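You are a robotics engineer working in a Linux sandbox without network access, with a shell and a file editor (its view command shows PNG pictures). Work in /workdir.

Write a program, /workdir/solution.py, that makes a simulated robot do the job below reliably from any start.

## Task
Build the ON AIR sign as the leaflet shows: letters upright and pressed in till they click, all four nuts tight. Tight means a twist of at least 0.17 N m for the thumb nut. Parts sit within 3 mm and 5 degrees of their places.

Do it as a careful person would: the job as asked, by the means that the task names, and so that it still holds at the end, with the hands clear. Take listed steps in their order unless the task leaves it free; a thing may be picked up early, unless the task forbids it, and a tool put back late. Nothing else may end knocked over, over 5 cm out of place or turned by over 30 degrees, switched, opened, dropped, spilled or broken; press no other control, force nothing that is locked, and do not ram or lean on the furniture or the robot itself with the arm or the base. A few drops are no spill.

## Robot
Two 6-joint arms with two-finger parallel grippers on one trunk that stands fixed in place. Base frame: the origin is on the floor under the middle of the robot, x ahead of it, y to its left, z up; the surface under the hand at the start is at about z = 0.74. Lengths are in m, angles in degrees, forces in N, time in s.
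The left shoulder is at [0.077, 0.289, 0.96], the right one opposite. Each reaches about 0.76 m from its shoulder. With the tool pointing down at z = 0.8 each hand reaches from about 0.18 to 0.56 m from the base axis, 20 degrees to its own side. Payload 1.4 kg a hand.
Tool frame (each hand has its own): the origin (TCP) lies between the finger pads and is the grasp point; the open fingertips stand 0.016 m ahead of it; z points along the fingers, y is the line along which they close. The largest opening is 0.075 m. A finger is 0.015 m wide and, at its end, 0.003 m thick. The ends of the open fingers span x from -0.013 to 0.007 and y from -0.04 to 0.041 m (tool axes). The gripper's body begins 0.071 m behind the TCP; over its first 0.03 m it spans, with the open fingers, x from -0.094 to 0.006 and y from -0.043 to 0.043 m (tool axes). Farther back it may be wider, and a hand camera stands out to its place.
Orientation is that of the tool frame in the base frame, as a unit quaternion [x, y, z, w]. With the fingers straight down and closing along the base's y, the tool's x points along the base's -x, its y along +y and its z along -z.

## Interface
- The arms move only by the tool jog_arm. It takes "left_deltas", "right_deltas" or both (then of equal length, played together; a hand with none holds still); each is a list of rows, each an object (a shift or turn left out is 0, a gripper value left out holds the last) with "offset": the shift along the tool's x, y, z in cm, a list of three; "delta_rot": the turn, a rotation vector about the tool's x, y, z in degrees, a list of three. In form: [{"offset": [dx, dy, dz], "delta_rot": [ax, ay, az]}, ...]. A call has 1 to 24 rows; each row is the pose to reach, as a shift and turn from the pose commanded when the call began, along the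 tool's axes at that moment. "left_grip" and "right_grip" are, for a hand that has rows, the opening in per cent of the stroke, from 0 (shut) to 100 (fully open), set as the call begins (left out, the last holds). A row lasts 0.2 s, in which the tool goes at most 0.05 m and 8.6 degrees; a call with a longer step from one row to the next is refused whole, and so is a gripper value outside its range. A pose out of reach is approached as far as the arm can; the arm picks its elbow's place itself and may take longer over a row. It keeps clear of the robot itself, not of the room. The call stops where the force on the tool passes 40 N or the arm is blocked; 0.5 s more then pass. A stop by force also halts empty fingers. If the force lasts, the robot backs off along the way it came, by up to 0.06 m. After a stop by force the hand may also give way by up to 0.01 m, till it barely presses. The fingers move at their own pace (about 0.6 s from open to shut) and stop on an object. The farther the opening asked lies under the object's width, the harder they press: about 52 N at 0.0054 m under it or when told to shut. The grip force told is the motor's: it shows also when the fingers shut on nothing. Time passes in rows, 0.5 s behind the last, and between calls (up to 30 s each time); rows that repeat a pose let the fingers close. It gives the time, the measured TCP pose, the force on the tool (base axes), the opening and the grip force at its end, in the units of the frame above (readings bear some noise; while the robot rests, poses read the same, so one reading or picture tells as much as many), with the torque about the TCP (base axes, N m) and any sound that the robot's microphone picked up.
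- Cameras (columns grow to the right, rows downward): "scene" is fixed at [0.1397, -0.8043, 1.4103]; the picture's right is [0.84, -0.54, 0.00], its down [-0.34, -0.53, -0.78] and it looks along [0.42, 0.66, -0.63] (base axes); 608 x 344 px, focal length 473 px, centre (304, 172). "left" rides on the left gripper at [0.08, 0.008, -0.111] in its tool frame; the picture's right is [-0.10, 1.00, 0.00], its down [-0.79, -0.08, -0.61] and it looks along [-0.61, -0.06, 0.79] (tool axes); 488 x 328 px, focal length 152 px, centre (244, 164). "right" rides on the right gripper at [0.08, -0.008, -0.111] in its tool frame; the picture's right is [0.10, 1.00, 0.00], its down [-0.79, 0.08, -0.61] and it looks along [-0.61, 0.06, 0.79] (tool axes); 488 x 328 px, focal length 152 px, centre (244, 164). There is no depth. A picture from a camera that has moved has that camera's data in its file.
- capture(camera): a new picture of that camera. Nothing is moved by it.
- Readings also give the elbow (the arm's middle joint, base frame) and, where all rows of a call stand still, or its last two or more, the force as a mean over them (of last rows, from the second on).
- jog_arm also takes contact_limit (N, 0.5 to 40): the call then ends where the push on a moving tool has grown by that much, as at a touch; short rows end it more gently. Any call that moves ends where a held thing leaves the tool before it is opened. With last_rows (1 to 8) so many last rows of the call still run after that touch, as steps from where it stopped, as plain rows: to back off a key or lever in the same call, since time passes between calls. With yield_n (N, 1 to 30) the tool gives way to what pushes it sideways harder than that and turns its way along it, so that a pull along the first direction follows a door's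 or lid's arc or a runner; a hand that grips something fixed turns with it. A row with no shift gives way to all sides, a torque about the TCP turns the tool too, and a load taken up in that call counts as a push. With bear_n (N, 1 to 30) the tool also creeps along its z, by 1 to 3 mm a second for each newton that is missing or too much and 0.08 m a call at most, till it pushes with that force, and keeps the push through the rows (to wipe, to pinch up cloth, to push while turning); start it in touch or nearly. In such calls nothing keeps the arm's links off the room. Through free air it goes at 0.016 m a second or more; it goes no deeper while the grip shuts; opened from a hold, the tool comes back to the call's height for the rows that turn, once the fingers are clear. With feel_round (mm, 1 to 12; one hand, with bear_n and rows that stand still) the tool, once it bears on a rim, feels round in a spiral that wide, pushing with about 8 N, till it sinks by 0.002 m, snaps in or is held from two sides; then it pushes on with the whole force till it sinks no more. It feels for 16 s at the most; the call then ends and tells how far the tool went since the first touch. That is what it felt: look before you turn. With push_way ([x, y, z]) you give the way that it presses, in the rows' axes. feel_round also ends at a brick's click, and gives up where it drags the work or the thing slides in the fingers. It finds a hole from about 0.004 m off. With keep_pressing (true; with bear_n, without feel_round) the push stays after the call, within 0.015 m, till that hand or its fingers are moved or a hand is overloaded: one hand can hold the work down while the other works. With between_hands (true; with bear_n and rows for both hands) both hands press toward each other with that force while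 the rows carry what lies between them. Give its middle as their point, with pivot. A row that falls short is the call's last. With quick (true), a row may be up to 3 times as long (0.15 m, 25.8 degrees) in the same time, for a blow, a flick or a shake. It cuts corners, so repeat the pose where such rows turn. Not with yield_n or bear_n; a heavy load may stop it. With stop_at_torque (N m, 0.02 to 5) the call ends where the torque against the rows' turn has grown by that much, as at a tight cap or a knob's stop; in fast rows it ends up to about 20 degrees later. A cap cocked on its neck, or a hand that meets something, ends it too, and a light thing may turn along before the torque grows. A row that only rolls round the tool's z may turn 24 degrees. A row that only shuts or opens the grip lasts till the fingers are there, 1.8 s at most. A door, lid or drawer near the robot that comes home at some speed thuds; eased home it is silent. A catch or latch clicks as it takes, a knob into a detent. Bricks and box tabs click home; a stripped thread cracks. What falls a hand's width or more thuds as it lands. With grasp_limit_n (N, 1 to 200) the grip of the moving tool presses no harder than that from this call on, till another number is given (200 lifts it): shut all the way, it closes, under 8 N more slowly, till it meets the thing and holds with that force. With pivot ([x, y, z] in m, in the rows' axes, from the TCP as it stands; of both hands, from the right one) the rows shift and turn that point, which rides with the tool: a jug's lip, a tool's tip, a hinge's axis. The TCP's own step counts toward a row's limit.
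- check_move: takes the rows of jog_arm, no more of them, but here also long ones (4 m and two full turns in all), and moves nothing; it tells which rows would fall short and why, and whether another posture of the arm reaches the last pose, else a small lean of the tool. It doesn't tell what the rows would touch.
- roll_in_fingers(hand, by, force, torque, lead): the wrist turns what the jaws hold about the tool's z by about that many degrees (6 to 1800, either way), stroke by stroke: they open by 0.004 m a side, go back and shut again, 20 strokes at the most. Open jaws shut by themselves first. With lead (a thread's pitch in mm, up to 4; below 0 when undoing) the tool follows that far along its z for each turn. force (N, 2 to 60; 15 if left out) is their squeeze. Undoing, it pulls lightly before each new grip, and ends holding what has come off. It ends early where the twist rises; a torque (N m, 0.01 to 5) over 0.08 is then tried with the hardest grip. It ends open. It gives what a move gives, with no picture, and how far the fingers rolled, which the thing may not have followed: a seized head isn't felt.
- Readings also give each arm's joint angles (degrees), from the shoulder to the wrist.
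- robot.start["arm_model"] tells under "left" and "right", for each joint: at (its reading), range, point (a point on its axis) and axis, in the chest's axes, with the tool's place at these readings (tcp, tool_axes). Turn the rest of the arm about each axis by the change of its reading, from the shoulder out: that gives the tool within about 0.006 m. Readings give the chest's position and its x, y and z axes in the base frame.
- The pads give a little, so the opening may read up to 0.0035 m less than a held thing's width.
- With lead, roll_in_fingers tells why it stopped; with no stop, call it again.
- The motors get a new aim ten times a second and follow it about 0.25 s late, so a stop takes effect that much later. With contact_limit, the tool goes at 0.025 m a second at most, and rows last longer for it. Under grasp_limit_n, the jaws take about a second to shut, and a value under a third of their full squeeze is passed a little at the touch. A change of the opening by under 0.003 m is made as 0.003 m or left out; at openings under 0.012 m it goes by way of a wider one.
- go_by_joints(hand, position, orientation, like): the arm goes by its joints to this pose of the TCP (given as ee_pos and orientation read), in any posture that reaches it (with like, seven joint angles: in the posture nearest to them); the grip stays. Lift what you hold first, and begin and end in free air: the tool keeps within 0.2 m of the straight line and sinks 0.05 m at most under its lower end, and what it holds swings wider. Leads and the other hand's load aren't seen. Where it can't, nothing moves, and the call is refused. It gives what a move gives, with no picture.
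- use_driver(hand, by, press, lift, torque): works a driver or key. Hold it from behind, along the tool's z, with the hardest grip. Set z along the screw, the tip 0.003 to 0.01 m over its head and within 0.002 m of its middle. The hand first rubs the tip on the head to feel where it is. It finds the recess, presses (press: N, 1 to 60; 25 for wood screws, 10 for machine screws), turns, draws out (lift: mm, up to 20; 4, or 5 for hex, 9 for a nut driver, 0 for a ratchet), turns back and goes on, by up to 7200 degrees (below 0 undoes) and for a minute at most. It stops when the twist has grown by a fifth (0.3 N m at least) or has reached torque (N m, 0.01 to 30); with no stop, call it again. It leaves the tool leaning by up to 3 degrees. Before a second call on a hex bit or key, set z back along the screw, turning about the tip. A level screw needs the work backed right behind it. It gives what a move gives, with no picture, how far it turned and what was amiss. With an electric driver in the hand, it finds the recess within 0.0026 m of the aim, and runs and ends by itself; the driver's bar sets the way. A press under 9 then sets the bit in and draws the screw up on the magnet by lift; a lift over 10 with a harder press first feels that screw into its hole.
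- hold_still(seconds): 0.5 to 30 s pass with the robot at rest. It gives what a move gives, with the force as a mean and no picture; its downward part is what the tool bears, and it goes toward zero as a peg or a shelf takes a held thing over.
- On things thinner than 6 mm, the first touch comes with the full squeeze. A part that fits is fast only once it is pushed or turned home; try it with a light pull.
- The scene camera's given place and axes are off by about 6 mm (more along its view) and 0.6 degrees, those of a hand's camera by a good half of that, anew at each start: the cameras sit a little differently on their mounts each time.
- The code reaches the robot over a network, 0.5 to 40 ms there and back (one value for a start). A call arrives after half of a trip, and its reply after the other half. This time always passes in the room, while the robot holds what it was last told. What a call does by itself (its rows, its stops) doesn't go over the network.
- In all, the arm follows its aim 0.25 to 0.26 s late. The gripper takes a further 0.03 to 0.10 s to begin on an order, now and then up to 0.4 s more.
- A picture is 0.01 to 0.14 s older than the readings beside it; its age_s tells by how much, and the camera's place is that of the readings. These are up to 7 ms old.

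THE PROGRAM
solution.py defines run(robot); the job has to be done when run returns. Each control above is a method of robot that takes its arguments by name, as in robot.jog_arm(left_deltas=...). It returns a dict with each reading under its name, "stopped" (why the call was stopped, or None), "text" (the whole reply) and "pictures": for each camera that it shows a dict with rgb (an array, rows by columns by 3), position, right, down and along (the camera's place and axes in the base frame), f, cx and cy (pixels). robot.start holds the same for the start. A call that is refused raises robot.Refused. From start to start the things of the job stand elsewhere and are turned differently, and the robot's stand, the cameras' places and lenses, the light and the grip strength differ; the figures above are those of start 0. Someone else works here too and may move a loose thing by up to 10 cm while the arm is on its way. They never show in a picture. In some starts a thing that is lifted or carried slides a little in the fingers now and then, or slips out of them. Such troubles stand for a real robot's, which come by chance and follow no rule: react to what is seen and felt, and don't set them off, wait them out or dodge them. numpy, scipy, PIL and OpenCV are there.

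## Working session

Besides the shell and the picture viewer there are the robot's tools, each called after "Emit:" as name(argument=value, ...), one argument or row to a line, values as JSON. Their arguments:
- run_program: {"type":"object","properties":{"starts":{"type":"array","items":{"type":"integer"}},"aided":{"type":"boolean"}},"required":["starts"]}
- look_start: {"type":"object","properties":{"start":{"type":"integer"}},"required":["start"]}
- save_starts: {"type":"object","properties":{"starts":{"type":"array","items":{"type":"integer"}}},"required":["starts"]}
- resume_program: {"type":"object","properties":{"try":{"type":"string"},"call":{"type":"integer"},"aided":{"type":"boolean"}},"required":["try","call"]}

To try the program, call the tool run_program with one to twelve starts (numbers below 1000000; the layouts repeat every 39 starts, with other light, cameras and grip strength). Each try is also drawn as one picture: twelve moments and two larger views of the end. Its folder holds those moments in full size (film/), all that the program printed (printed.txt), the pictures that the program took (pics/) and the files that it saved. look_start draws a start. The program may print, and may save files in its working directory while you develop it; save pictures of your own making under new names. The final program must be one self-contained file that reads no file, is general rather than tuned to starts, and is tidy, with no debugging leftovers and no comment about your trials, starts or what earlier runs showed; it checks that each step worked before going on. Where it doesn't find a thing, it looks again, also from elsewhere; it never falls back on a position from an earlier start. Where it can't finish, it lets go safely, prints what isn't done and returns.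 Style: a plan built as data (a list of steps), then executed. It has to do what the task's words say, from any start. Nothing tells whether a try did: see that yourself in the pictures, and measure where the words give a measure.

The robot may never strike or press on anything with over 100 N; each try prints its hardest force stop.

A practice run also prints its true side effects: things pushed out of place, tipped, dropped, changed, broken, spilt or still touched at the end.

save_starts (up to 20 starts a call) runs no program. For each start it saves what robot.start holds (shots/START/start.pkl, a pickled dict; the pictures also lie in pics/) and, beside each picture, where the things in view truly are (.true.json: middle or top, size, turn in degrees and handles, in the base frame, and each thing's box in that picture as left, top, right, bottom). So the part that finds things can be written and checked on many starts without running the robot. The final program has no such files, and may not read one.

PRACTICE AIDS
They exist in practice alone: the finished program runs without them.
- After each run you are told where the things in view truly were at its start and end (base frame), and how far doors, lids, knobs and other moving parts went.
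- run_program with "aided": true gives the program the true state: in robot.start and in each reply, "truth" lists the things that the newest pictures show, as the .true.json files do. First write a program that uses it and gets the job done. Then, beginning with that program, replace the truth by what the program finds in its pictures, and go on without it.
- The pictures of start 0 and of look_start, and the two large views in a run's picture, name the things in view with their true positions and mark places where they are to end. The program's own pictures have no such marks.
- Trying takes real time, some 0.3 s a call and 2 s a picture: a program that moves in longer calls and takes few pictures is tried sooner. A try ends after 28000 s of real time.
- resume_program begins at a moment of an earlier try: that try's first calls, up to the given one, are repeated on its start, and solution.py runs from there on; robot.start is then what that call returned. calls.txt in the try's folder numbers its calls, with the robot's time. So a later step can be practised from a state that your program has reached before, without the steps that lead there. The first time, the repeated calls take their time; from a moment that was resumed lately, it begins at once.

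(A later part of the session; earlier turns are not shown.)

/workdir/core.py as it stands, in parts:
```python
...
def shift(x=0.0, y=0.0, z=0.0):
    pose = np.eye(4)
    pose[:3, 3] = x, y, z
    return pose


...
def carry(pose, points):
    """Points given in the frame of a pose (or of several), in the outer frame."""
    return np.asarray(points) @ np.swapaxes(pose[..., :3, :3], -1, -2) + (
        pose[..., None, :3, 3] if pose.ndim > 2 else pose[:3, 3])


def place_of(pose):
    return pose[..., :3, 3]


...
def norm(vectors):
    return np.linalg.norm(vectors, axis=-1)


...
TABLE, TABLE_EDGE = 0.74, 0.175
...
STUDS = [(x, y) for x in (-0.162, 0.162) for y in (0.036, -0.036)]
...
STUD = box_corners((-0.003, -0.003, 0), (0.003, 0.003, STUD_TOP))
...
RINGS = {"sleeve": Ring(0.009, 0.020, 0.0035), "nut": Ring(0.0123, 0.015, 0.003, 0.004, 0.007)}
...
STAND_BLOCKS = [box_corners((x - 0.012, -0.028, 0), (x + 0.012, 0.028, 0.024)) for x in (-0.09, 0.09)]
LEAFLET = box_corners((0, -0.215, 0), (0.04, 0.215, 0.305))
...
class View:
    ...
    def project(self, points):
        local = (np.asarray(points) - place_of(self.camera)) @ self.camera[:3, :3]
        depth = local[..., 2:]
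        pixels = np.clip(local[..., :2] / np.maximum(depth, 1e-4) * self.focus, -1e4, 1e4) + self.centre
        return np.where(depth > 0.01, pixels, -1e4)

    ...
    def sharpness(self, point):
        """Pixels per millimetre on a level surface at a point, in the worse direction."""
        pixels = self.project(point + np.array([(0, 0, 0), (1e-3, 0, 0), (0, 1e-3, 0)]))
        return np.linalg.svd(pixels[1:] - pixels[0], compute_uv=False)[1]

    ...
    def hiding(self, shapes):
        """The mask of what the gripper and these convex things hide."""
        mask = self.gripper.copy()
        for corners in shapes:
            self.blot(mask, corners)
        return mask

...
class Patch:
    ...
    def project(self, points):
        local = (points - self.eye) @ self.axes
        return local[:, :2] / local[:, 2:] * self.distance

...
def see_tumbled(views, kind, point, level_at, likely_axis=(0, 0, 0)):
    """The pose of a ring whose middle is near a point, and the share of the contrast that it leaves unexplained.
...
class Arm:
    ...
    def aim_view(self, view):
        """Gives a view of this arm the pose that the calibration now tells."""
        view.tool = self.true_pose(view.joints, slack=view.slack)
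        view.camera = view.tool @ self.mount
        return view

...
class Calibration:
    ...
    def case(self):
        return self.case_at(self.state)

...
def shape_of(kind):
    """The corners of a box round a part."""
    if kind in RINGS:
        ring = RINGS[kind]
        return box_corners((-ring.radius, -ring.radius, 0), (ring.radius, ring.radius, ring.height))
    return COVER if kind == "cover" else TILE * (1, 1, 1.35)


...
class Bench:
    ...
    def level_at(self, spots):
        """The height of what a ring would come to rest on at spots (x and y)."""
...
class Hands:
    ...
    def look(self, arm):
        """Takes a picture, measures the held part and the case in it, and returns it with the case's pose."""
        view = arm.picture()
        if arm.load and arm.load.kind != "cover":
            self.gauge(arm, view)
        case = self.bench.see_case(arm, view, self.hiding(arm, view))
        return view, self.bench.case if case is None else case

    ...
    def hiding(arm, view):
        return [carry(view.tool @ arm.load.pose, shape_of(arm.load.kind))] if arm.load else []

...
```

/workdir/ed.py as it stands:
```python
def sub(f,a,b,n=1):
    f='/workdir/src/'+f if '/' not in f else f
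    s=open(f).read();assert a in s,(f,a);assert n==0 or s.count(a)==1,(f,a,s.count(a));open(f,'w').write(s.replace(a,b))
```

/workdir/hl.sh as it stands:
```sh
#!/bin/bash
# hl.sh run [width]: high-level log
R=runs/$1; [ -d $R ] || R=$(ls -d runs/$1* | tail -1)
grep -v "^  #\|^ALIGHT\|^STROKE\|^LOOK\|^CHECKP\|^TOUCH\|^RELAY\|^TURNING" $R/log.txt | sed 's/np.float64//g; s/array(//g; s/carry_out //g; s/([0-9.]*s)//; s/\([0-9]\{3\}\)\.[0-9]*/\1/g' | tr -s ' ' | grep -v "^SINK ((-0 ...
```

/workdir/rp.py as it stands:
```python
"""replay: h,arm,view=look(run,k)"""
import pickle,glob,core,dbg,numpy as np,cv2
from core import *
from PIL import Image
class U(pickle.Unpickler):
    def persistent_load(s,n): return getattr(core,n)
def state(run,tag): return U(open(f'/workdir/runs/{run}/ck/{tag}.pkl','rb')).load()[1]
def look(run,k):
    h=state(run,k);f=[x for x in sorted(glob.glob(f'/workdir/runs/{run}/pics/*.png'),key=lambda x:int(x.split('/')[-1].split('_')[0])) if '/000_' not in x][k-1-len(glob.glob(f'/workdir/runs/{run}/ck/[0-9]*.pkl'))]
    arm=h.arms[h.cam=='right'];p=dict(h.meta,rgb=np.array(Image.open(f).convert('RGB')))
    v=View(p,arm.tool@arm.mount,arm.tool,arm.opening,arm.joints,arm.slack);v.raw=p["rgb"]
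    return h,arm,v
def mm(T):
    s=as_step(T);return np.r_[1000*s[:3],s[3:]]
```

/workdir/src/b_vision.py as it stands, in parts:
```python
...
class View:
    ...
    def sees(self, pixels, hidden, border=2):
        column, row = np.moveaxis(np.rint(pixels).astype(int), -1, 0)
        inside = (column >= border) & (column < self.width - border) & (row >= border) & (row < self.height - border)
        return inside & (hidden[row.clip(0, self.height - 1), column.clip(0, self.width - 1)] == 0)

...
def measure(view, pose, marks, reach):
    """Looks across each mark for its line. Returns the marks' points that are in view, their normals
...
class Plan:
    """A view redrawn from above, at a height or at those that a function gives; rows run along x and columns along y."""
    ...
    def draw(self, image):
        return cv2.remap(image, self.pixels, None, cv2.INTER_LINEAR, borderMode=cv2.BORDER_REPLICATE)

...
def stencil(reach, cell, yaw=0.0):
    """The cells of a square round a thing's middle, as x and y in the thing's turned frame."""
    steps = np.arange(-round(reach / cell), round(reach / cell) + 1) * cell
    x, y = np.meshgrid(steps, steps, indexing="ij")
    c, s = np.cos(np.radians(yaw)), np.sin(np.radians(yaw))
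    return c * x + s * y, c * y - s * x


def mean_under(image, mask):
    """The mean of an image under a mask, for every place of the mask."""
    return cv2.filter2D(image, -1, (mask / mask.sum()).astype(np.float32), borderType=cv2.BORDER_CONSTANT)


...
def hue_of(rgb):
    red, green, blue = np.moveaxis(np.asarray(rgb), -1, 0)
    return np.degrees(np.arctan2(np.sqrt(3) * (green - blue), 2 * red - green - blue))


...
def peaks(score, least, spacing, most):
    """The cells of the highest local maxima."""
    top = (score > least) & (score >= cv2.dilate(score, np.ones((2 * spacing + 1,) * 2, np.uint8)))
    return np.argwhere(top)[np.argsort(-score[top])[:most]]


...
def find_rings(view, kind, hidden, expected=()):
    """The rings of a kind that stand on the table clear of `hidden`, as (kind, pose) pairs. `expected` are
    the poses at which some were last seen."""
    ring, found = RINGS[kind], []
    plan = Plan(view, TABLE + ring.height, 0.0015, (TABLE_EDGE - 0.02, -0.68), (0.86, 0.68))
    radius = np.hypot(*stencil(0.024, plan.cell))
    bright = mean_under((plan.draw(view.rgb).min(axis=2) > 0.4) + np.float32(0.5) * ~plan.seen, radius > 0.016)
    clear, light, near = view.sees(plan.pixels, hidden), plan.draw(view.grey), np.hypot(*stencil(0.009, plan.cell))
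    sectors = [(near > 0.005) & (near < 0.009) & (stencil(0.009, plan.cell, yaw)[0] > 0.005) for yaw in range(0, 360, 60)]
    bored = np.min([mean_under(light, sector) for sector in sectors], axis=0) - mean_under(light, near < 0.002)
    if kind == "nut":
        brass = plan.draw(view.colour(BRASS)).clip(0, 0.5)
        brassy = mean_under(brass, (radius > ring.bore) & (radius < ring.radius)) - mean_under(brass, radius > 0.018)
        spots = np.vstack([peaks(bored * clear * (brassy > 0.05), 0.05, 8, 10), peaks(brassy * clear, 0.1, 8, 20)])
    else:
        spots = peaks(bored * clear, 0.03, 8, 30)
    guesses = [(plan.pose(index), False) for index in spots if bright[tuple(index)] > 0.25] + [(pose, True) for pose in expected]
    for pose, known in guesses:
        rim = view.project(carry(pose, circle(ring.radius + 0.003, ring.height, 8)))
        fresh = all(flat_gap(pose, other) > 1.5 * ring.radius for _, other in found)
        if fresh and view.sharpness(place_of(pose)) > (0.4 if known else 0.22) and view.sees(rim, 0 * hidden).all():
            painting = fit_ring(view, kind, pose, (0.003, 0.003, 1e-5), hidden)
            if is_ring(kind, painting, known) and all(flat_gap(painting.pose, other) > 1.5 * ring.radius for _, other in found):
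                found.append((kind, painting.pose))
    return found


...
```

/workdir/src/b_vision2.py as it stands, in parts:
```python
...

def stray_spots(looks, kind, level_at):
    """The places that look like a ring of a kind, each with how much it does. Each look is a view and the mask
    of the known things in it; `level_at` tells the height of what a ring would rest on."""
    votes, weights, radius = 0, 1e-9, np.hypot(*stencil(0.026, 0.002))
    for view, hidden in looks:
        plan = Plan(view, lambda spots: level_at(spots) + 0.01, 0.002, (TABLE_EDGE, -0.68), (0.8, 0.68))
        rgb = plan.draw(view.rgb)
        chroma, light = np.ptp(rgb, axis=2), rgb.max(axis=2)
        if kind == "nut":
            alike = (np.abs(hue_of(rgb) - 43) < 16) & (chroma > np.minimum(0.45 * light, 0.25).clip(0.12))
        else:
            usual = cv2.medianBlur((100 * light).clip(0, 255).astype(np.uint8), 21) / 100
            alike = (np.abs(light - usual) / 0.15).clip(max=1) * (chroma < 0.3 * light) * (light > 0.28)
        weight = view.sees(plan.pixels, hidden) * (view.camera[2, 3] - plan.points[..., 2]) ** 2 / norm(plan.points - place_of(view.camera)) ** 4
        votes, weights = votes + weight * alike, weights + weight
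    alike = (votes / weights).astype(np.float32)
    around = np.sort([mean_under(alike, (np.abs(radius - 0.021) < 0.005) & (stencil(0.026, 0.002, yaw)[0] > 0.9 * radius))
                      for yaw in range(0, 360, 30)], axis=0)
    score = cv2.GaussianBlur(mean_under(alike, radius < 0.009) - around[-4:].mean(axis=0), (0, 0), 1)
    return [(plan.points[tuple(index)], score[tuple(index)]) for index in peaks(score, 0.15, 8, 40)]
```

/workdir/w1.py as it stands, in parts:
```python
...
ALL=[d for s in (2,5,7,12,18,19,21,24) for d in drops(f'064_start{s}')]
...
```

View /workdir/v/a.png

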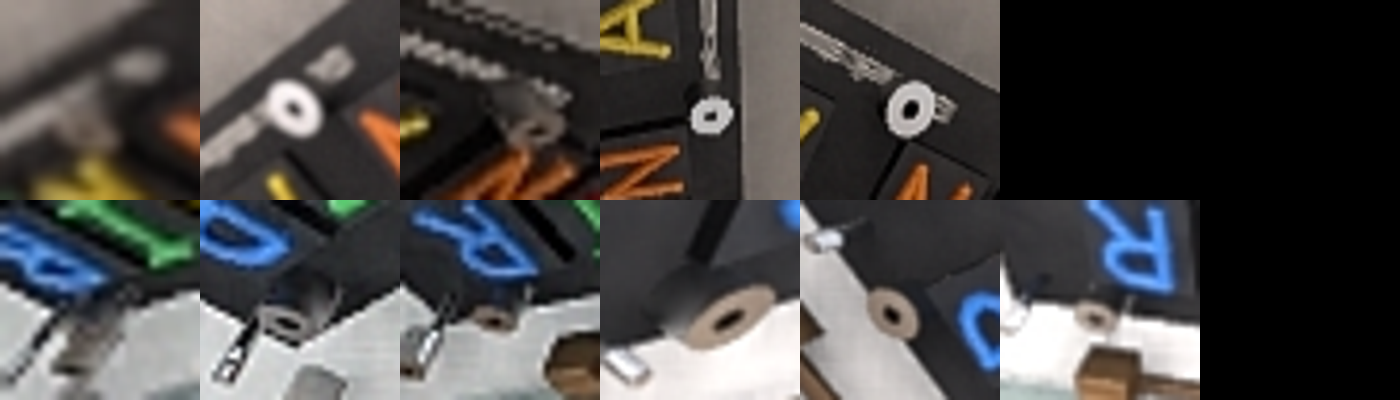

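```bash
cd /workdir && ./hl.sh 068_start36 140 | grep -v "RECOVERED\|^PICK\|^LOWER" | sed -n '/STEP 6/,$p' | head -30; echo; ./hl.sh 068_start32 140 | grep -v "RECOVERED\|^PICK\|^LOWER" | sed -n '/STEP 13/,$p' | head -36; sed -n '/^def is_ring/,/^def find_rings/p' src/b_vision.py; sed -n 128,200p src/a_geometry.py
```

```text
=====STEP 6 put a sleeve on stud 1 cpu 67 real 609 sim 585
TAKE ('right', 'sleeve', 0, [ 481, -449, 738]), 'lean 0') 
DROP sleeve [ 473 -144 896]
SETBACK dropped < run fit_sleeve _drop
SEE_STRAY_RING [('nut', [746, 652, 747 ]), 'lean 0', 1), ('sleeve', [ 466, -135, 750 ]), 'lean 0', 2)] 
INSPECT ('sleeve', [ 466, -136, 750]), 'lean 1', [([0.461, -0.137, 0.75], 0)]) 
TAKE ('right', 'sleeve', 0, [ 277, -421, 739]), 'lean 0') 
=====STEP 7 put a sleeve on stud 2 cpu 83 real 731 sim 705
TAKE ('right', 'sleeve', 0, [ 501 , -332, 738]), 'lean 0') 
DROP sleeve [ 482 -234 899]
SETBACK dropped < run fit_sleeve _drop
SEE_STRAY_RING [('sleeve', [ 480, -237, 750 ]), 'lean 0', 2)] 
INSPECT ('sleeve', [ 479, -234, 750]), 'lean 1', [([0.476, -0.235, 0.75], 0)]) 
TAKE ('right', 'sleeve', 0, [ 525, -491 , 737]), 'lean 0') 
=====STEP 8 put a sleeve on stud 3 cpu 100 real 853 sim 829
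DRAG_WAY ('sleeve', [ 0.48, -0.23]), 'left', 'tilt 49', [-42.43, 42.43])) 
SETBACK no sleeve is to be seen < fit_sleeve fetch sure_parts
SEE_STRAY_RING [('sleeve', [ 464, -136, 750 ]), 'lean 0', 2), ('sleeve', [ 464, -227, 749]), 'lean 91', 2)] 
INSPECT ('sleeve', [ 465, -225 , 749]), 'lean 90', [([0.463, -0.223, 0.748], 90)]) 
SETBACK the fallen sleeve cannot be taken < fetch salvage g salvage_way cheapest
SEE_STRAY_RING [('nut', [750, 648, 747 ]), 'lean 0', 1), ('sleeve', [ 466, -139, 750 ]), 'lean 0', 1), ('sleeve', [ 286, -373, 771]), 'lean 
INSPECT ('sleeve', [ 292, -374, 771]), 'lean 90', []) 
SALVAGE_WAY ('right', 0, 0.02) 
INSPECT ('sleeve', [ 290, -370, 771]), 'lean 91', []) 
SALVAGE_WAY ('right', 0, 0.02) 
SETBACK the sleeve is not in the fingers < g take g look gauge
SEE_STRAY_RING [('sleeve', [ 465 , -138, 750 ]), 'lean 0', 3), ('sleeve', [ 464, -225, 749]), 'lean 90', 2)] 
INSPECT ('sleeve', [ 464 , -226, 749]), 'lean 91', [([0.463, -0.223, 0.748], 90)]) 
SETBACK the fallen sleeve cannot be taken < fetch salvage g salvage_way cheapest
SEE_STRAY_RING [('nut', [741, 648, 747 ]), 'lean 0', 1), ('sleeve', [ 466, -137, 750 ]), 'lean 0', 3), ('sleeve', [ 466, -224, 749]), 'lean 

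=====STEP 13 tighten a nut on stud 3 cpu 219 real 1604 sim 1569
TAKE ('right', 'nut', 0, [478, -40.89, 741]), 'lean 0') 
DROP nut [ 415 -255 830]
SETBACK dropped < run fit_nut _drop
SEE_STRAY_RING [('nut', [ 424, -264, 747 ]), 'lean 0', 1), ('nut', [ 492, -148, 747]), 'lean 1', 2)] 
INSPECT ('nut', [ 495, -148, 747]), 'lean 1', []) 
DRAG_WAY ('nut', [ 0.5 , -0.15])) 
SETBACK no nut can be reached < run fit_nut fetch
DRAG_WAY ('nut', [ 0.5 , -0.15])) 
SETBACK no nut can be reached < run fit_nut fetch
DRAG_WAY ('nut', [ 0.5 , -0.15])) 
SETBACK no nut can be reached < run fit_nut fetch
DRAG_WAY ('nut', [ 0.5 , -0.15])) 
SETBACK no nut can be reached < run fit_nut fetch
DRAG_WAY ('nut', [ 0.5 , -0.15])) 
SETBACK no nut can be reached < run fit_nut fetch
DRAG_WAY ('nut', [ 0.5 , -0.15])) 
SETBACK no nut can be reached < run fit_nut fetch
DRAG_WAY ('nut', [ 0.5 , -0.15])) 
SETBACK no nut can be reached < run fit_nut fetch
def is_ring(kind, painting, expected=False):
    """Whether a painting shows a ring of this kind. Less will do where one is expected, and the floor
    may show beside one that stands near the table's edge."""
    if painting is None or painting.ground.mean() < 0.3 or saturation_of(painting.ground) > 0.17 + 0.1 * expected:
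        return False
    top, clutter = painting.top, painting.clutter * (painting.pose[0, 3] > TABLE_EDGE + 0.05)
    doubt = painting.unexplained + (-0.15 if expected else clutter)
    if kind == "nut":
        vivid = np.ptp(top) > 0.16 and saturation_of(top) > 0.1 + 2 * saturation_of(painting.ground) * (not expected)
        glaring = top.min() > 0.95 and top[:2].min() > top[2] + 0.08
        return doubt < 0.55 and (vivid and 32 < hue_of(top) < 80 or glaring)
    pale = top.mean() > 0.25 and saturation_of(top) < 0.33 + 0.1 * expected and saturation_of(painting.wall) < 0.3
    return pale and doubt - clutter < 0.27 and doubt + 0.5 * max(painting.bore.mean() / top.mean(), 0.1) < 0.55


def ring_on_stud(kind, stud, view, case):
    """Whether a stud carries a ring, judged where its top would stand out from the case; None if the
    view does not tell."""
    height, image = (COVER_SEAT, view.grey) if kind == "sleeve" else (NUT_SEAT + 0.013, view.colour(BRASS))
    top, ground = (carry(shift(*STUDS[stud]), circle(*ring)) for ring in ((0.0065, height), (0.014, CASE_TOP)))
    eye = carry(inverse(case), place_of(view.camera))
    behind = eye + (top - eye) * (CASE_TOP - eye[2]) / (height - eye[2])
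    top = top[(np.abs(behind[:, :2]) < CASE[-1, :2] - 0.001).all(axis=1) | (kind == "nut")]
    top, ground = (pixels[view.sees(pixels, view.gripper)] for pixels in (view.project(carry(case, ring)) for ring in (top, ground)))
    if min(len(top), len(ground)) < 8 or view.sharpness(carry(case, (*STUDS[stud], height))) < 0.33:
        return None
    return bool(np.percentile(view.sample(image, top), 30) - np.percentile(view.sample(image, ground), 30) > 0.15)


def fit_case(view, start, covariance, letters, others, reaches, covered=False):
    """The first group of marks is the case's outline. One for each pocket follows: its gold pads, or
    its tile if it is among `letters`. `others` are the corners of things that may hide them."""
    darkness, gold, hidden = -view.grey, view.rgb[..., 0].copy(), view.hiding(others)
    crossing = np.repeat(np.eye(3)[:2], len(PADS), axis=0)
    tubes = {letter: letter_marks(view, letter, hidden, (POCKETS[letter], 0, POCKET_FLOOR), 0.06 if covered else 0.15)
             for letter in letters}

    def marks_at(pose, reach):
        tiles = [carry(pose @ shift(POCKETS[letter], 0, POCKET_FLOOR), TILE) for letter in letters]
        behind = view.hiding(others + tiles)
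        marks = [outline(view, pose, CASE, darkness, behind, 0.008, contrast=0.2, noise=0.7)]
        for letter, x in POCKETS.items() if reach <= 4 else ():
            pads = Marks(np.tile(PADS + (x, 0, 0), (2, 1)), crossing, gold, behind, PAD_WIDTH, noise=0.15)
            marks.append(tubes.get(letter, pads))
        return marks

    return fit_pose(view, marks_at, start, covariance, reaches)


class Plan:
    """A view redrawn from above, at a height or at those that a function gives; rows run along x and columns along y."""

    def __init__(self, view, z, cell, low=(0.12, -0.72), high=(0.88, 0.72)):
        self.view, self.cell, self.low = view, cell, np.array(low)
        x, y = np.meshgrid(*(np.arange(a, b, cell, np.float32) for a, b in zip(low, high)), indexing="ij")
        self.points = np.dstack([x, y, z(np.dstack([x, y])) if callable(z) else np.full_like(x, z)])
        self.pixels = view.project(self.points).astype(np.float32)
        self.seen = view.sees(self.pixels, view.gripper)

    def draw(self, image):
        return cv2.remap(image, self.pixels, None, cv2.INTER_LINEAR, borderMode=cv2.BORDER_REPLICATE)

    def pose(self, index, yaw=0.0):
        """The pose on the table under a cell."""
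        return shift(*(self.low + self.cell * np.array(index)), TABLE) @ turn(Z, yaw)


def stencil(reach, cell, yaw=0.0):
    """The cells of a square round a thing's middle, as x and y in the thing's turned frame."""
    steps = np.arange(-round(reach / cell), round(reach / cell) + 1) * cell
    x, y = np.meshgrid(steps, steps, indexing="ij")
    c, s = np.cos(np.radians(yaw)), np.sin(np.radians(yaw))
    return c * x + s * y, c * y - s * x


def mean_under(image, mask):
    """The mean of an image under a mask, for every place of the mask."""
    return cv2.filter2D(image, -1, (mask / mask.sum()).astype(np.float32), borderType=cv2.BORDER_CONSTANT)


def find_case(view, doubt, letters=""):
    """Searches a picture for the case, a dark oblong with bright table round it. `doubt` is how far
    the camera's pose may be off, as a share of its worst."""
    plan = Plan(view, TABLE + CASE_TOP / 2, 0.006)
    dark = (np.clip((0.55 - plan.draw(view.grey)) / 0.15, -1, 1) * plan.seen).astype(np.float32)
    guesses = []
    for yaw, scale in itertools.product(range(0, 180, 5), (1 - 0.12 * doubt, 1, 1 + 0.12 * doubt)):
        x, y = stencil(0.24, plan.cell, yaw)
        outside = np.maximum(np.abs(x) - CASE[-1, 0] * scale, np.abs(y) - CASE[-1, 1] * scale)
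        score = mean_under(dark, outside < 0) - mean_under(dark, (outside > 0.006) & (outside < 0.03))
        index = np.unravel_index(score.argmax(), score.shape)
        guesses.append((score.max(), plan.pose(index, yaw)))
    pose = max(guesses, key=lambda guess: guess[0])[1]
    covariance = spread((0.02, 0.02, 0.001 + 0.03 * doubt), (0.3 + 4 * doubt, 0.3 + 4 * doubt, 5))
    fits = [fit_case(view, pose @ turn(Z, flip), covariance, letters, [], (12, 8, 5, 3, 2, 1.5)) for flip in (0, 180)]
    worse, better = sorted(fits, key=lambda fit: fit.agreed[1:].sum())
    return better if better.agreed[1:].sum() >= max(14, worse.agreed[1:].sum() + 6) and better.share() > 0.6 else None


def hue_of(rgb):
    red, green, blue = np.moveaxis(np.asarray(rgb), -1, 0)
    return np.degrees(np.arctan2(np.sqrt(3) * (green - blue), 2 * red - green - blue))


def saturation_of(rgb):
    return np.ptp(rgb) / max(np.max(rgb), 0.05)


def peaks(score, least, spacing, most):
    """The cells of the highest local maxima."""
    top = (score > least) & (score >= cv2.dilate(score, np.ones((2 * spacing + 1,) * 2, np.uint8)))
    return np.argwhere(top)[np.argsort(-score[top])[:most]]


@functools.lru_cache(None)
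def letter_stencil(letter, cell, yaw):
    x, y = stencil(0.024, cell, yaw)
    strokes = np.vstack([along(line, 0.001)[0] for line in STROKES[letter]])
    gap = np.hypot(x[..., None] - strokes[:, 0], y[..., None] - strokes[:, 1]).min(axis=-1)
    return np.exp(-0.5 * (gap / (0.55 * TUBE_WIDTH)) ** 2).astype(np.float32)


def find_tiles(view, letters, hidden, astray=False):
    """The tiles of these letters clear of `hidden`, as (letter, pose) pairs: those that lie flat on the
    table, or those astray, which may lie higher and aslant."""
    level, covariance = (0.015, spread(0.015, 12)) if astray else (0.0, spread((0.004, 0.004, 0.001), (0.3, 0.3, 8)))
    plan, found = Plan(view, TABLE + level + TUBE_HEIGHT, 0.002), []
    rgb, disc = plan.draw(view.rgb), np.hypot(*stencil(0.024, plan.cell)) < 0.024
    hue, vivid = hue_of(rgb), view.sees(plan.pixels, hidden) & (np.ptp(rgb, axis=2) > 0.16)
    dark = mean_under((rgb.min(axis=2) < 0.42).astype(np.float32), disc)
    for letter in letters:
        own = vivid & (np.abs(wrapped(hue - hue_of(LETTER_COLOURS[letter]))) < (40 if letter in "IR" else 16))
        share = cv2.GaussianBlur(mean_under(own.astype(np.float32), disc), (0, 0), 2)
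        around = mean_under(own.astype(np.float32), np.abs(np.hypot(*stencil(0.05, plan.cell)) - 0.042) < 0.007)
        colour = np.pad(plan.draw(view.colour(LETTER_COLOURS[letter])), 20)
        for row, column in peaks((share - 2 * around) * (dark > 0.25), 0.08, 12, 4):
            matches = np.array([cv2.matchTemplate(colour[row + 3:row + 38, column + 3:column + 38],
                                                  letter_stencil(letter, plan.cell, yaw), cv2.TM_CCOEFF_NORMED)
                                for yaw in range(0, 360, 10)])
            turns, down, across = np.unravel_index(matches.argmax(), matches.shape)
            guess = shift(z=level) @ plan.pose((row + down - 5, column + across - 5), 10 * turns)
            pose = fit_tile(view, letter, guess, covariance, hidden) if matches.max() > 0.5 and view.sharpness(place_of(guess)) > 0.22 else None
            if pose is not None:
                found.append((letter, pose))
                break
    return found


def find_rings(view, kind, hidden, expected=()):
PAD_WIDTH = 0.008
STUDS = [(x, y) for x in (-0.162, 0.162) for y in (0.036, -0.036)]
STUD_TOP = 0.057
STUD = box_corners((-0.003, -0.003, 0), (0.003, 0.003, STUD_TOP))
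THREAD_START, THREAD_PITCH = 0.052, 0.001

TILE_HEIGHT = 0.014
TILE = box_corners((-0.021, -0.026, 0), (0.021, 0.026, TILE_HEIGHT))
TUBE_HEIGHT = 0.0169
TUBE_WIDTH = 0.0052
STROKES_MM = {
    "O": [[(12 * np.cos(a), 18 * np.sin(a)) for a in np.linspace(0, 2 * np.pi, 25)]],
    "N": [[(-11, -18), (-11, 18), (11, -18), (11, 18)]],
    "A": [[(-13, -18), (0, 18), (13, -18)], [(-8.5, -6), (8.5, -6)]],
    "I": [[(0, -18), (0, 18)], [(-8, 18), (8, 18)], [(-8, -18), (8, -18)]],
    "R": [[(-11, -18), (-11, 18), (2, 18), (8, 15.5), (11, 9), (8, 2), (2, -1), (-11, -1)],
          [(-1, -1), (11, -18)]],
}
STROKES = {letter: [np.c_[np.array(line) / 1000, np.full(len(line), TUBE_HEIGHT)] for line in lines]
           for letter, lines in STROKES_MM.items()}
SAME_UPSIDE_DOWN = "ONI"
LETTER_COLOURS = {"O": (0.95, 0.37, 0.37), "N": (1.05, 0.65, 0.35), "A": (1.12, 1.03, 0.42),
                  "I": (0.43, 0.87, 0.52), "R": (0.40, 0.68, 1.09)}
BRASS = (1.0, 0.65, 0.15)


@dataclass(frozen=True)
class Ring:
    """A round part with a bore; below `waist` it narrows to the radius of its collar."""
    radius: float
    height: float
    bore: float
    waist: float = 0.0
    collar: float = 0.0

    @property
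    def drums(self):
        """Its cylinders from the foot up, each as a radius and the heights of both ends."""
        return [(self.collar, 0, self.waist)] * (self.waist > 0) + [(self.radius, self.waist, self.height)]

    def lowest(self, pose):
        """The height of its lowest point in a pose."""
        return min(carry(pose, circle(radius, z))[:, Z].min() for radius, *ends in self.drums for z in ends)


RINGS = {"sleeve": Ring(0.009, 0.020, 0.0035), "nut": Ring(0.0123, 0.015, 0.003, 0.004, 0.007)}

COVER_THICKNESS = 0.005
COVER_WEIGHT = 2.3
COVER = box_corners((-0.180, -0.054, -COVER_THICKNESS / 2), (0.180, 0.054, COVER_THICKNESS / 2))
PANE = box_corners((-0.1755, -0.0495, COVER_THICKNESS / 2), (0.1755, 0.0495, COVER_THICKNESS / 2))[::2]
BORDER = [box_corners((*low, COVER[0, 2]), (*high, COVER[-1, 2])) * (sign, sign, 1) for sign in (-1, 1)
          for low, high in (((-0.18, 0.049), (0.18, 0.054)), ((0.175, -0.054), (0.18, 0.054)))]
COVER_IN_STAND = shift(z=0.062) @ turn(X, -90)
COVER_SEAT = CASE_TOP + RINGS["sleeve"].height
NUT_SEAT = 0.046
STAND = box_corners((-0.102, -0.028, 0), (0.102, 0.028, 0.024))
STAND_BLOCKS = [box_corners((x - 0.012, -0.028, 0), (x + 0.012, 0.028, 0.024)) for x in (-0.09, 0.09)]
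LEAFLET = box_corners((0, -0.215, 0), (0.04, 0.215, 0.305))
LEAFLET_LEAN = 30

# ---------------------------------------------------------------------------------------------
# The arms as built. Joints: base, shoulder, elbow, wrist pitch, wrist yaw, wrist roll.
# ---------------------------------------------------------------------------------------------

SIDES = {"left": 1.0, "right": -1.0}
UPPER_ARM, FOREARM, WRIST, HAND = (0, 0, 0.264), (0.245, 0, 0.06), (0, 0, -0.074), (-0.044, 0, -0.1663)
JOINT_LOW = np.array([-100.0, -88, 19, -88, 2, -118])
JOINT_HIGH = np.array([100.0, 118, 175, 88, 178, 118])
DOWN = turn(Y, 180)
STROKE = 0.075
```

```bash
cd /workdir && cp -r src src_068 && cat w1.py | cut -c1-250 | head -30; cat ed.py; python3 - <<'EOF'
from ed import sub
s=open('src/b_vision2.py').read()
i=s.index('def stray_spots')
s=s[:i]+'''def stray_spots(looks, kind, level_at):
    """The places that look like a ring of a kind, each with how much it does. Each look is a view and the mask
    of the known things in it; `level_at` tells the height of what a ring would rest on."""
    def mean_map(height, measure):
        votes, weights = 0, 1e-9
        for view, hidden in looks:
            plan = Plan(view, lambda spots: level_at(spots) + height, 0.002, (TABLE_EDGE, -0.68), (0.8, 0.68))
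            weight = view.sees(plan.pixels, hidden) * (view.camera[2, 3] - plan.points[..., 2]) ** 2 / norm(plan.points - place_of(view.camera)) ** 4
            votes, weights = votes + weight * measure(plan.draw(view.rgb)), weights + weight
        return (votes / weights).astype(np.float32), plan.points

    def brassy(rgb):
        return (np.abs(hue_of(rgb) - 43) < 16) & (np.ptp(rgb, axis=2) > np.minimum(0.45 * rgb.max(axis=2), 0.25).clip(0.12))

    def steely(rgb):
        light = rgb.max(axis=2)
        usual = cv2.medianBlur((100 * light).clip(0, 255).astype(np.uint8), 21) / 100
        return (np.abs(light - usual) / 0.15).clip(max=1) * (np.ptp(rgb, axis=2) < 0.3 * light) * (light > 0.28)

    def pale_and_bored(rgb):
        return cv2.dilate((bores_in((2 * rgb.min(axis=2) - rgb.max(axis=2)).clip(0), 0.002) / 0.15).clip(0, 1), np.ones((3, 3)))

    (alike, points), radius = mean_map(0.01, brassy if kind == "nut" else steely), np.hypot(*stencil(0.026, 0.002))
    around = np.sort([mean_under(alike, (np.abs(radius - 0.021) < 0.005) & (stencil(0.026, 0.002, yaw)[0] > 0.9 * radius))
                      for yaw in range(0, 360, 30)], axis=0)
    score = cv2.GaussianBlur(mean_under(alike, radius < 0.009) - around[-4:].mean(axis=0), (0, 0), 1)
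    if kind == "sleeve":
        score = np.maximum(score, mean_map(RINGS[kind].height, pale_and_bored)[0])
    return [(points[tuple(index)], score[tuple(index)]) for index in peaks(score, 0.15, 8, 60)]
'''
open('src/b_vision2.py','w').write(s)
sub('b_vision.py','''    clear, light, near = view.sees(plan.pixels, hidden), plan.draw(view.grey), np.hypot(*stencil(0.009, plan.cell))
    sectors = [(near > 0.005) & (near < 0.009) & (stencil(0.009, plan.cell, yaw)[0] > 0.005) for yaw in range(0, 360, 60)]
    bored = np.min([mean_under(light, sector) for sector in sectors], axis=0) - mean_under(light, near < 0.002)
''','''    clear, bored = view.sees(plan.pixels, hidden), bores_in(plan.draw(view.grey), plan.cell)
''')
sub('b_vision.py','''def find_rings(view''','''def bores_in(light, cell):
    """How much darker each cell of a plan is than a ring's top face would be all round it."""
    near = np.hypot(*stencil(0.009, cell))
    sectors = [(near > 0.005) & (near < 0.009) & (stencil(0.009, cell, yaw)[0] > 0.005) for yaw in range(0, 360, 60)]
    return np.min([mean_under(light, sector) for sector in sectors], axis=0) - mean_under(light, near < 0.002)


def find_rings(view''')
EOF
python3 build.py
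```

```text
from rp import *
import re,sys
def drops(run):
    L=open(f'runs/{run}/log.txt').read().split('\n');mode=None;looks=[];out=[]
    for l in L:
        if l.startswith('====='): mode=l[5:9]
        m=re.search(r'capture (\d+)',l)
        if m and mode=='LOOK': looks.append(int(m[1]))
        if l.startswith('LANDED'):
            m2=re.match(r'LANDED (\w+ \w+) (\[.*?\]) (\S+) (\S+) (\[.*\])',l)
            out.append(dict(run=run,kind='nut' if 'nut' in m2[1] else 'sleeve',c=np.array(eval(m2[2])),tilt=float(m2[3]),yaw=float(m2[4]),zz=eval(m2[5]),close=[],looks=looks))
        if m and mode=='CLOS': out[-1]['close'].append(int(m[1]))
    return out
ALL=[d for s in (2,5,7,12,18,19,21,24) for d in drops(f'064_start{s}')]
def offset(h):
    t=[t for t in h.truth if t['name'].startswith('sign')]
    return None if not t else np.r_[h.bench.case[:2,3]-t[0]['centre'][:2],0]
def tile(v,c,r=22,size=176,label=''):
    x,y=v.project(c).astype(int);im=np.pad(v.raw,((r,r),(r,r),(0,0)))[max(y,0):y+2*r,max(x,0):x+2*r]
    if im.shape[:2]!=(2*r,2*r): im=np.zeros((2*r,2*r,3),np.uint8)
    im=cv2.resize(im,(size,size),interpolation=cv2.INTER_CUBIC);cv2.putText(im,label,(2,11),0,.38,(255,0,255),1);return im
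def sheet(ims,n=8,f='v/a.png'):
    ims=list(ims)
    while len(ims)%n: ims.append(0*ims[0])
    Image.fromarray(np.vstack([np.hstack(ims[i:i+n]) for i in range(0,len(ims),n)])).save(f)
if __name__=='__main__':
    ims=[]
    for i,d in enumerate(ALL):
        if d['kind']!=sys.argv[1] or not d['close']: continue
        print(i,d['run'],d['c'],d['tilt'],d['yaw'],d['close'])
def sub(f,a,b,n=1):
    f='/workdir/src/'+f if '/' not in f else f
    s=open(f).read();assert a in s,(f,a);assert n==0 or s.count(a)==1,(f,a,s.count(a));open(f,'w').write(s.replace(a,b))
```

```bash
cd /workdir && cat > w8.py <<'EOF'
from w1 import *
import time,pickle
def shapes_of(b,known):
    sh=[carry(pose, shape_of(o)) for o,pose in known]+[carry(b.case @ shift(*xy), STUD) for xy in STUDS]
    return sh+[carry(b.stand, block) for block in STAND_BLOCKS] + [carry(b.leaflet @ shift(z=0.04), LEAFLET[:4])]
cases=[]
for s in (31,32,33,36,37,38):
    run=f'068_start{s}';pic=0
    for l in open(f'runs/{run}/log.txt'):
        m=re.match(r'  #\d+ capture (\d+)',l)
        if m: pic=int(m[1])
        if l.startswith('DROP'): cases.append(dict(run=run,kind=l.split()[1],at=np.array(re.findall(r'-?[\d.]+',l),float)/1000,looks=list(range(pic+1,pic+13)),pre=pic))
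print(len(cases),len(ALL),[len(d['looks']) for d in ALL][::6])
out=[];SV={}
for d in cases+ALL:
    run,kind=d['run'],d['kind'];h=state(run,d['looks'][-1]);b=h.bench
    views=[look(run,k)[2] for k in d['looks']]
    if 'pre' in d:
        b0=state(run,d['pre']).bench
        known=[(p.kind,p.pose) for p in b0.loose if p.sightings>1]+[(p.kind,b.case@p.pose) for p in b0.fitted if p.kind in RINGS]
        T=[t for t in h.truth if t['name'].startswith({'sleeve':'spacer','nut':'thumb'}[kind])]
        for k in d['looks']: T+=[t for t in state(run,k).truth if t['name'].startswith({'sleeve':'spacer','nut':'thumb'}[kind])]
        T=[t for t in T if all(norm((np.array(t['centre'])-place_of(q))[:2])>.025 for o,q in known if o==kind)]
        t=min(T,key=lambda t:norm((np.array(t['centre'])-d['at'])[:2]));d['c']=np.array(t['centre']);d['tilt']=t['tilt']
    else:
        others=[e['c'] for e in ALL if e['looks'] is d['looks'] and e is not d]
        known=[(p.kind,p.pose) for p in b.loose if p.sightings>1 and norm((place_of(p.pose)-d['c'])[:2])>.03]+[(p.kind,b.case@p.pose) for p in b.fitted if p.kind in RINGS]
        known+=[('nut',shift(c[0]+.005,c[1],c[2]-.009)) for c in others]
    if (run,kind) not in SV:
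        h1=state(run,'s1');b1=h1.bench;vs=[]
        for k in range(1,19):
            try: hh,arm,v=look(run,k)
            except Exception: break
            if hh.bench.leaflet is None: vs.append(h1.arms[arm.name=='right'].aim_view(v))
        sh=shapes_of(b1,[(p.kind,p.pose) for p in b1.loose if p.sightings>1]);t0=time.time()
        SV[run,kind]=stray_spots([(v,v.hiding(sh)) for v in vs],kind,b1.level_at);d['t']=time.time()-t0
    sh=shapes_of(b,known);looks=[(v,v.hiding(sh)) for v in views]
    d['spots']=stray_spots(looks,kind,b.level_at);d['old']=SV[run,kind];d['studs']=carry(b.case,np.c_[STUDS,[0]*4]);d['fits']=[]
    for spot,score in sorted(d['spots'],key=lambda p:-p[1]-(norm((p[0]-d['c'])[:2])<.025))[:6]:
        plain = [view for view, hidden in looks if view.sees(view.project(spot), hidden, 8)]
        d['fits'].append((spot,*see_tumbled(sorted(plain, key=lambda view: -view.sharpness(spot))[:2], kind, spot, b.level_at)))
    out.append(d)
pickle.dump(out,open('W8.pkl','wb'))
EOF
timeout 570 python3 w8.py 2>&1 | tail -5
```

```text
(no output)
```

```bash
cd /workdir && ls -la W8.pkl; sed -i 's/^    out.append(d)/    out.append(d);print(len(out),d.get("t"),time.process_time(),flush=True);pickle.dump(out,open("W8.pkl","wb"))/' w8.py && (nohup python3 w8.py > w8.log 2>&1 &) ; sleep 100; cat w8.log; cat src/g_cover.py | sed -n 1,112p
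```

```text
30 64 [12, 12, 12, 12, 12, 12, 12, 12, 12, 12, 12]
1 1.9702563285827637 9.212741852
2 2.111647129058838 18.537193725
3 None 24.545440327
4 None 32.994354476
5 None 42.960246529
6 1.0671992301940918 56.447260781
7 None 69.717527657
8 None 83.726291784
9 2.150724172592163 93.290970329
10 None 99.834213992


# ---------------------------------------------------------------------------------------------
# The cover: pinched by its top edge, leant on the far studs, let down on a finger, nudged home
# ---------------------------------------------------------------------------------------------

COVER_BITE = 0.025
COVER_OPENING = 0.036
COVER_ON_STUDS = STUD_TOP + COVER_THICKNESS / 2
COVER_RIM = along(COVER[[1, 3, 7, 5, 1]], 0.02)[0]
HOLES = np.array([(x, y, -COVER_THICKNESS / 2) for x, y in STUDS])
LEANS, TILTS = np.array([0, 4, 8, 12, 16, 20, 25]), np.array([8, 12, 16, 20, 24, 28, 32])


def cover_holds():
    """Tool poses on the cover's top edge that keep the hand's body off it, and how much each strains the pinch."""
    poses, costs = [], []
    for x, slant, flip in itertools.product(np.arange(-0.12, 0.121, 0.02), range(-80, 81, 10), (0, 180)):
        pose = turn(Z, slant) @ turn(X, -90) @ turn(Z, flip)
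        pose = shift(x, COVER[0, 1] + COVER_BITE - carry(pose, FINGER_FACE)[:, 1].max()) @ pose
        balls = carry(pose, HAND_BALLS[:, :3])
        if (norm((np.abs(balls) - COVER[-1]).clip(0)) - HAND_BALLS[:, 3]).min() > 0.004 and pose[1, 3] > COVER[0, 1] - 0.002:
            poses.append(pose)
            costs.append((x / 0.04) ** 2 + abs(slant) / 40)
    return np.array(poses), np.array(costs)


def facing(pose):
    """A pose, or its twin, with the y axis pointing away from the robot."""
    return pose @ turn(Z, 180 * (pose[0, 1] < 0))


def tipped_cover(stand, lean):
    """The cover's pose (or poses) when its stand is tipped toward the robot."""
    return facing(stand) @ shift(y=STAND[0, 1]) @ turn(X, lean) @ shift(y=-STAND[0, 1]) @ COVER_IN_STAND


def leaning_cover(case, tilt):
    """The cover's pose (or poses) with its far holes over the far studs and its near edge raised."""
    far = STUDS[0][1]
    return facing(case) @ shift(0, far, STUD_TOP) @ turn(X, -tilt) @ shift(0, -far, COVER_THICKNESS / 2)


def letting_down(case, hold, tilt, steeper, bite=COVER_BITE):
    """The tool's poses when, with open jaws, the lower finger has let the cover down flat, has sunk from
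    under it, and has been drawn out while turning `steeper`."""
    flat, near = leaning_cover(case, 0), np.array([0, COVER[0, 1], COVER[0, 2]])
    edge = flat @ shift(*near) @ turn(X, -tilt)
    opened = shift(z=(STROKE - COVER_THICKNESS) / 2) @ shift(*-near) @ hold
    tip = shift(z=-0.008) @ edge @ shift(y=bite)
    out = shift(*(-(bite * np.cos(np.radians(tilt)) + 0.007) * flat[:3, 1])) @ tip @ turn(X, -steeper)
    return edge @ opened, shift(z=-0.008) @ edge @ opened, out @ shift(y=-bite) @ opened


def cover_costs(hands, arm, tools, opening):
    return hands.costs(arm, tools, opening, "cover", (0.001, 0.012, 2.2))


def laying_ways(hands, arm, holds):
    """For each hold, the cost of laying the cover with it, the tilt and how much steeper the hand leaves."""
    case, steepers = hands.bench.case, np.array([0, 12, 24, 36])
    lean = cover_costs(hands, arm, leaning_cover(case, TILTS)[:, None] @ holds, COVER_THICKNESS) + (TILTS[:, None] / 16) ** 3
    costs = np.full((len(TILTS), len(steepers), len(holds)), np.inf)
    for index, tilt in enumerate(TILTS):
        useful = np.isfinite(lean[index])
        if useful.any():
            ways = np.array([letting_down(case, holds[useful], tilt, steeper) for steeper in steepers])
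            sunk, out = (cover_costs(hands, arm, tools, STROKE) for tools in (ways[0, 1], ways[:, 2]))
            costs[index][:, useful] = lean[index, useful] + 0.5 * (sunk + out) + steepers[:, None] / 24
    tilt, steeper = np.unravel_index(costs.reshape(-1, len(holds)).argmin(axis=0), costs.shape[:2])
    return costs.min(axis=(0, 1)), TILTS[tilt], steepers[steeper]


def taking_way(hands):
    """The arm that takes the cover, its hold, how far it has to tip the stand to reach, and how it lays it."""
    (holds, hold_costs), ways = cover_holds(), []
    for arm in hands.arms:
        pinched = tipped_cover(hands.bench.stand, LEANS)[:, None] @ holds
        met = pinched.copy()
        met[..., :3, 3] = place_of(pinched[0])
        take = cover_costs(hands, arm, met, COVER_OPENING) + (LEANS[:, None] / 6) ** 1.5
        take += 0.5 * strain(arm.joints_for(shift(-0.006, 0, 0.025) @ met))
        useful = np.flatnonzero(np.isfinite(take.min(axis=0)))
        if len(useful):
            costs, tilts, steepers = laying_ways(hands, arm, holds[useful])
            costs += take.min(axis=0)[useful] + hold_costs[useful]
            best = costs.argmin()
            ways.append((costs[best], arm, holds[useful[best]], LEANS[take[:, useful[best]].argmin()], (tilts[best], steepers[best])))
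    cost, *way = min(ways, key=lambda way: way[0], default=[np.inf])
    if not np.isfinite(cost):
        raise Setback("the cover cannot be reached")
    return way


def see_cover(hands, arm, expected):
    """The pose of the cover, over the case or on it, in the case's frame. `expected` is in that frame too."""
    view, other = arm.picture(), hands.other(arm)
    hand = [carry(other.tool, shape) for shape in [on_finger(FINGER, sign, other.opening) for sign in (-1, 1)] + [GRIPPER_BODY]]
    fits = []
    for x, y in itertools.product((0, -0.012, 0.012, -0.024, 0.024), (0, -0.012, 0.012)):
        start = hands.bench.case @ expected @ shift(x, y)
        fits.append(fit_cover(view, PANE, start, spread(0.008, (5, 2, 3)), hand, (8, 5, 3, 2, 1.5)))
        if fits[0].share() > 0.85:
            break
    fit = max(fits, key=lambda fit: fit.agreed.sum())
    if fit.agreed.sum() < 35 or fit.share() < 0.6:
        raise Setback("the cover is not seen where it should be")
    seen = inverse(view.tool) @ fit.pose
    case = hands.bench.see_case(arm, view, hand, fit.pose)
    return inverse(hands.bench.case if case is None else case) @ view.tool @ seen

ls: cannot access 'W8.pkl': No such file or directory
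```

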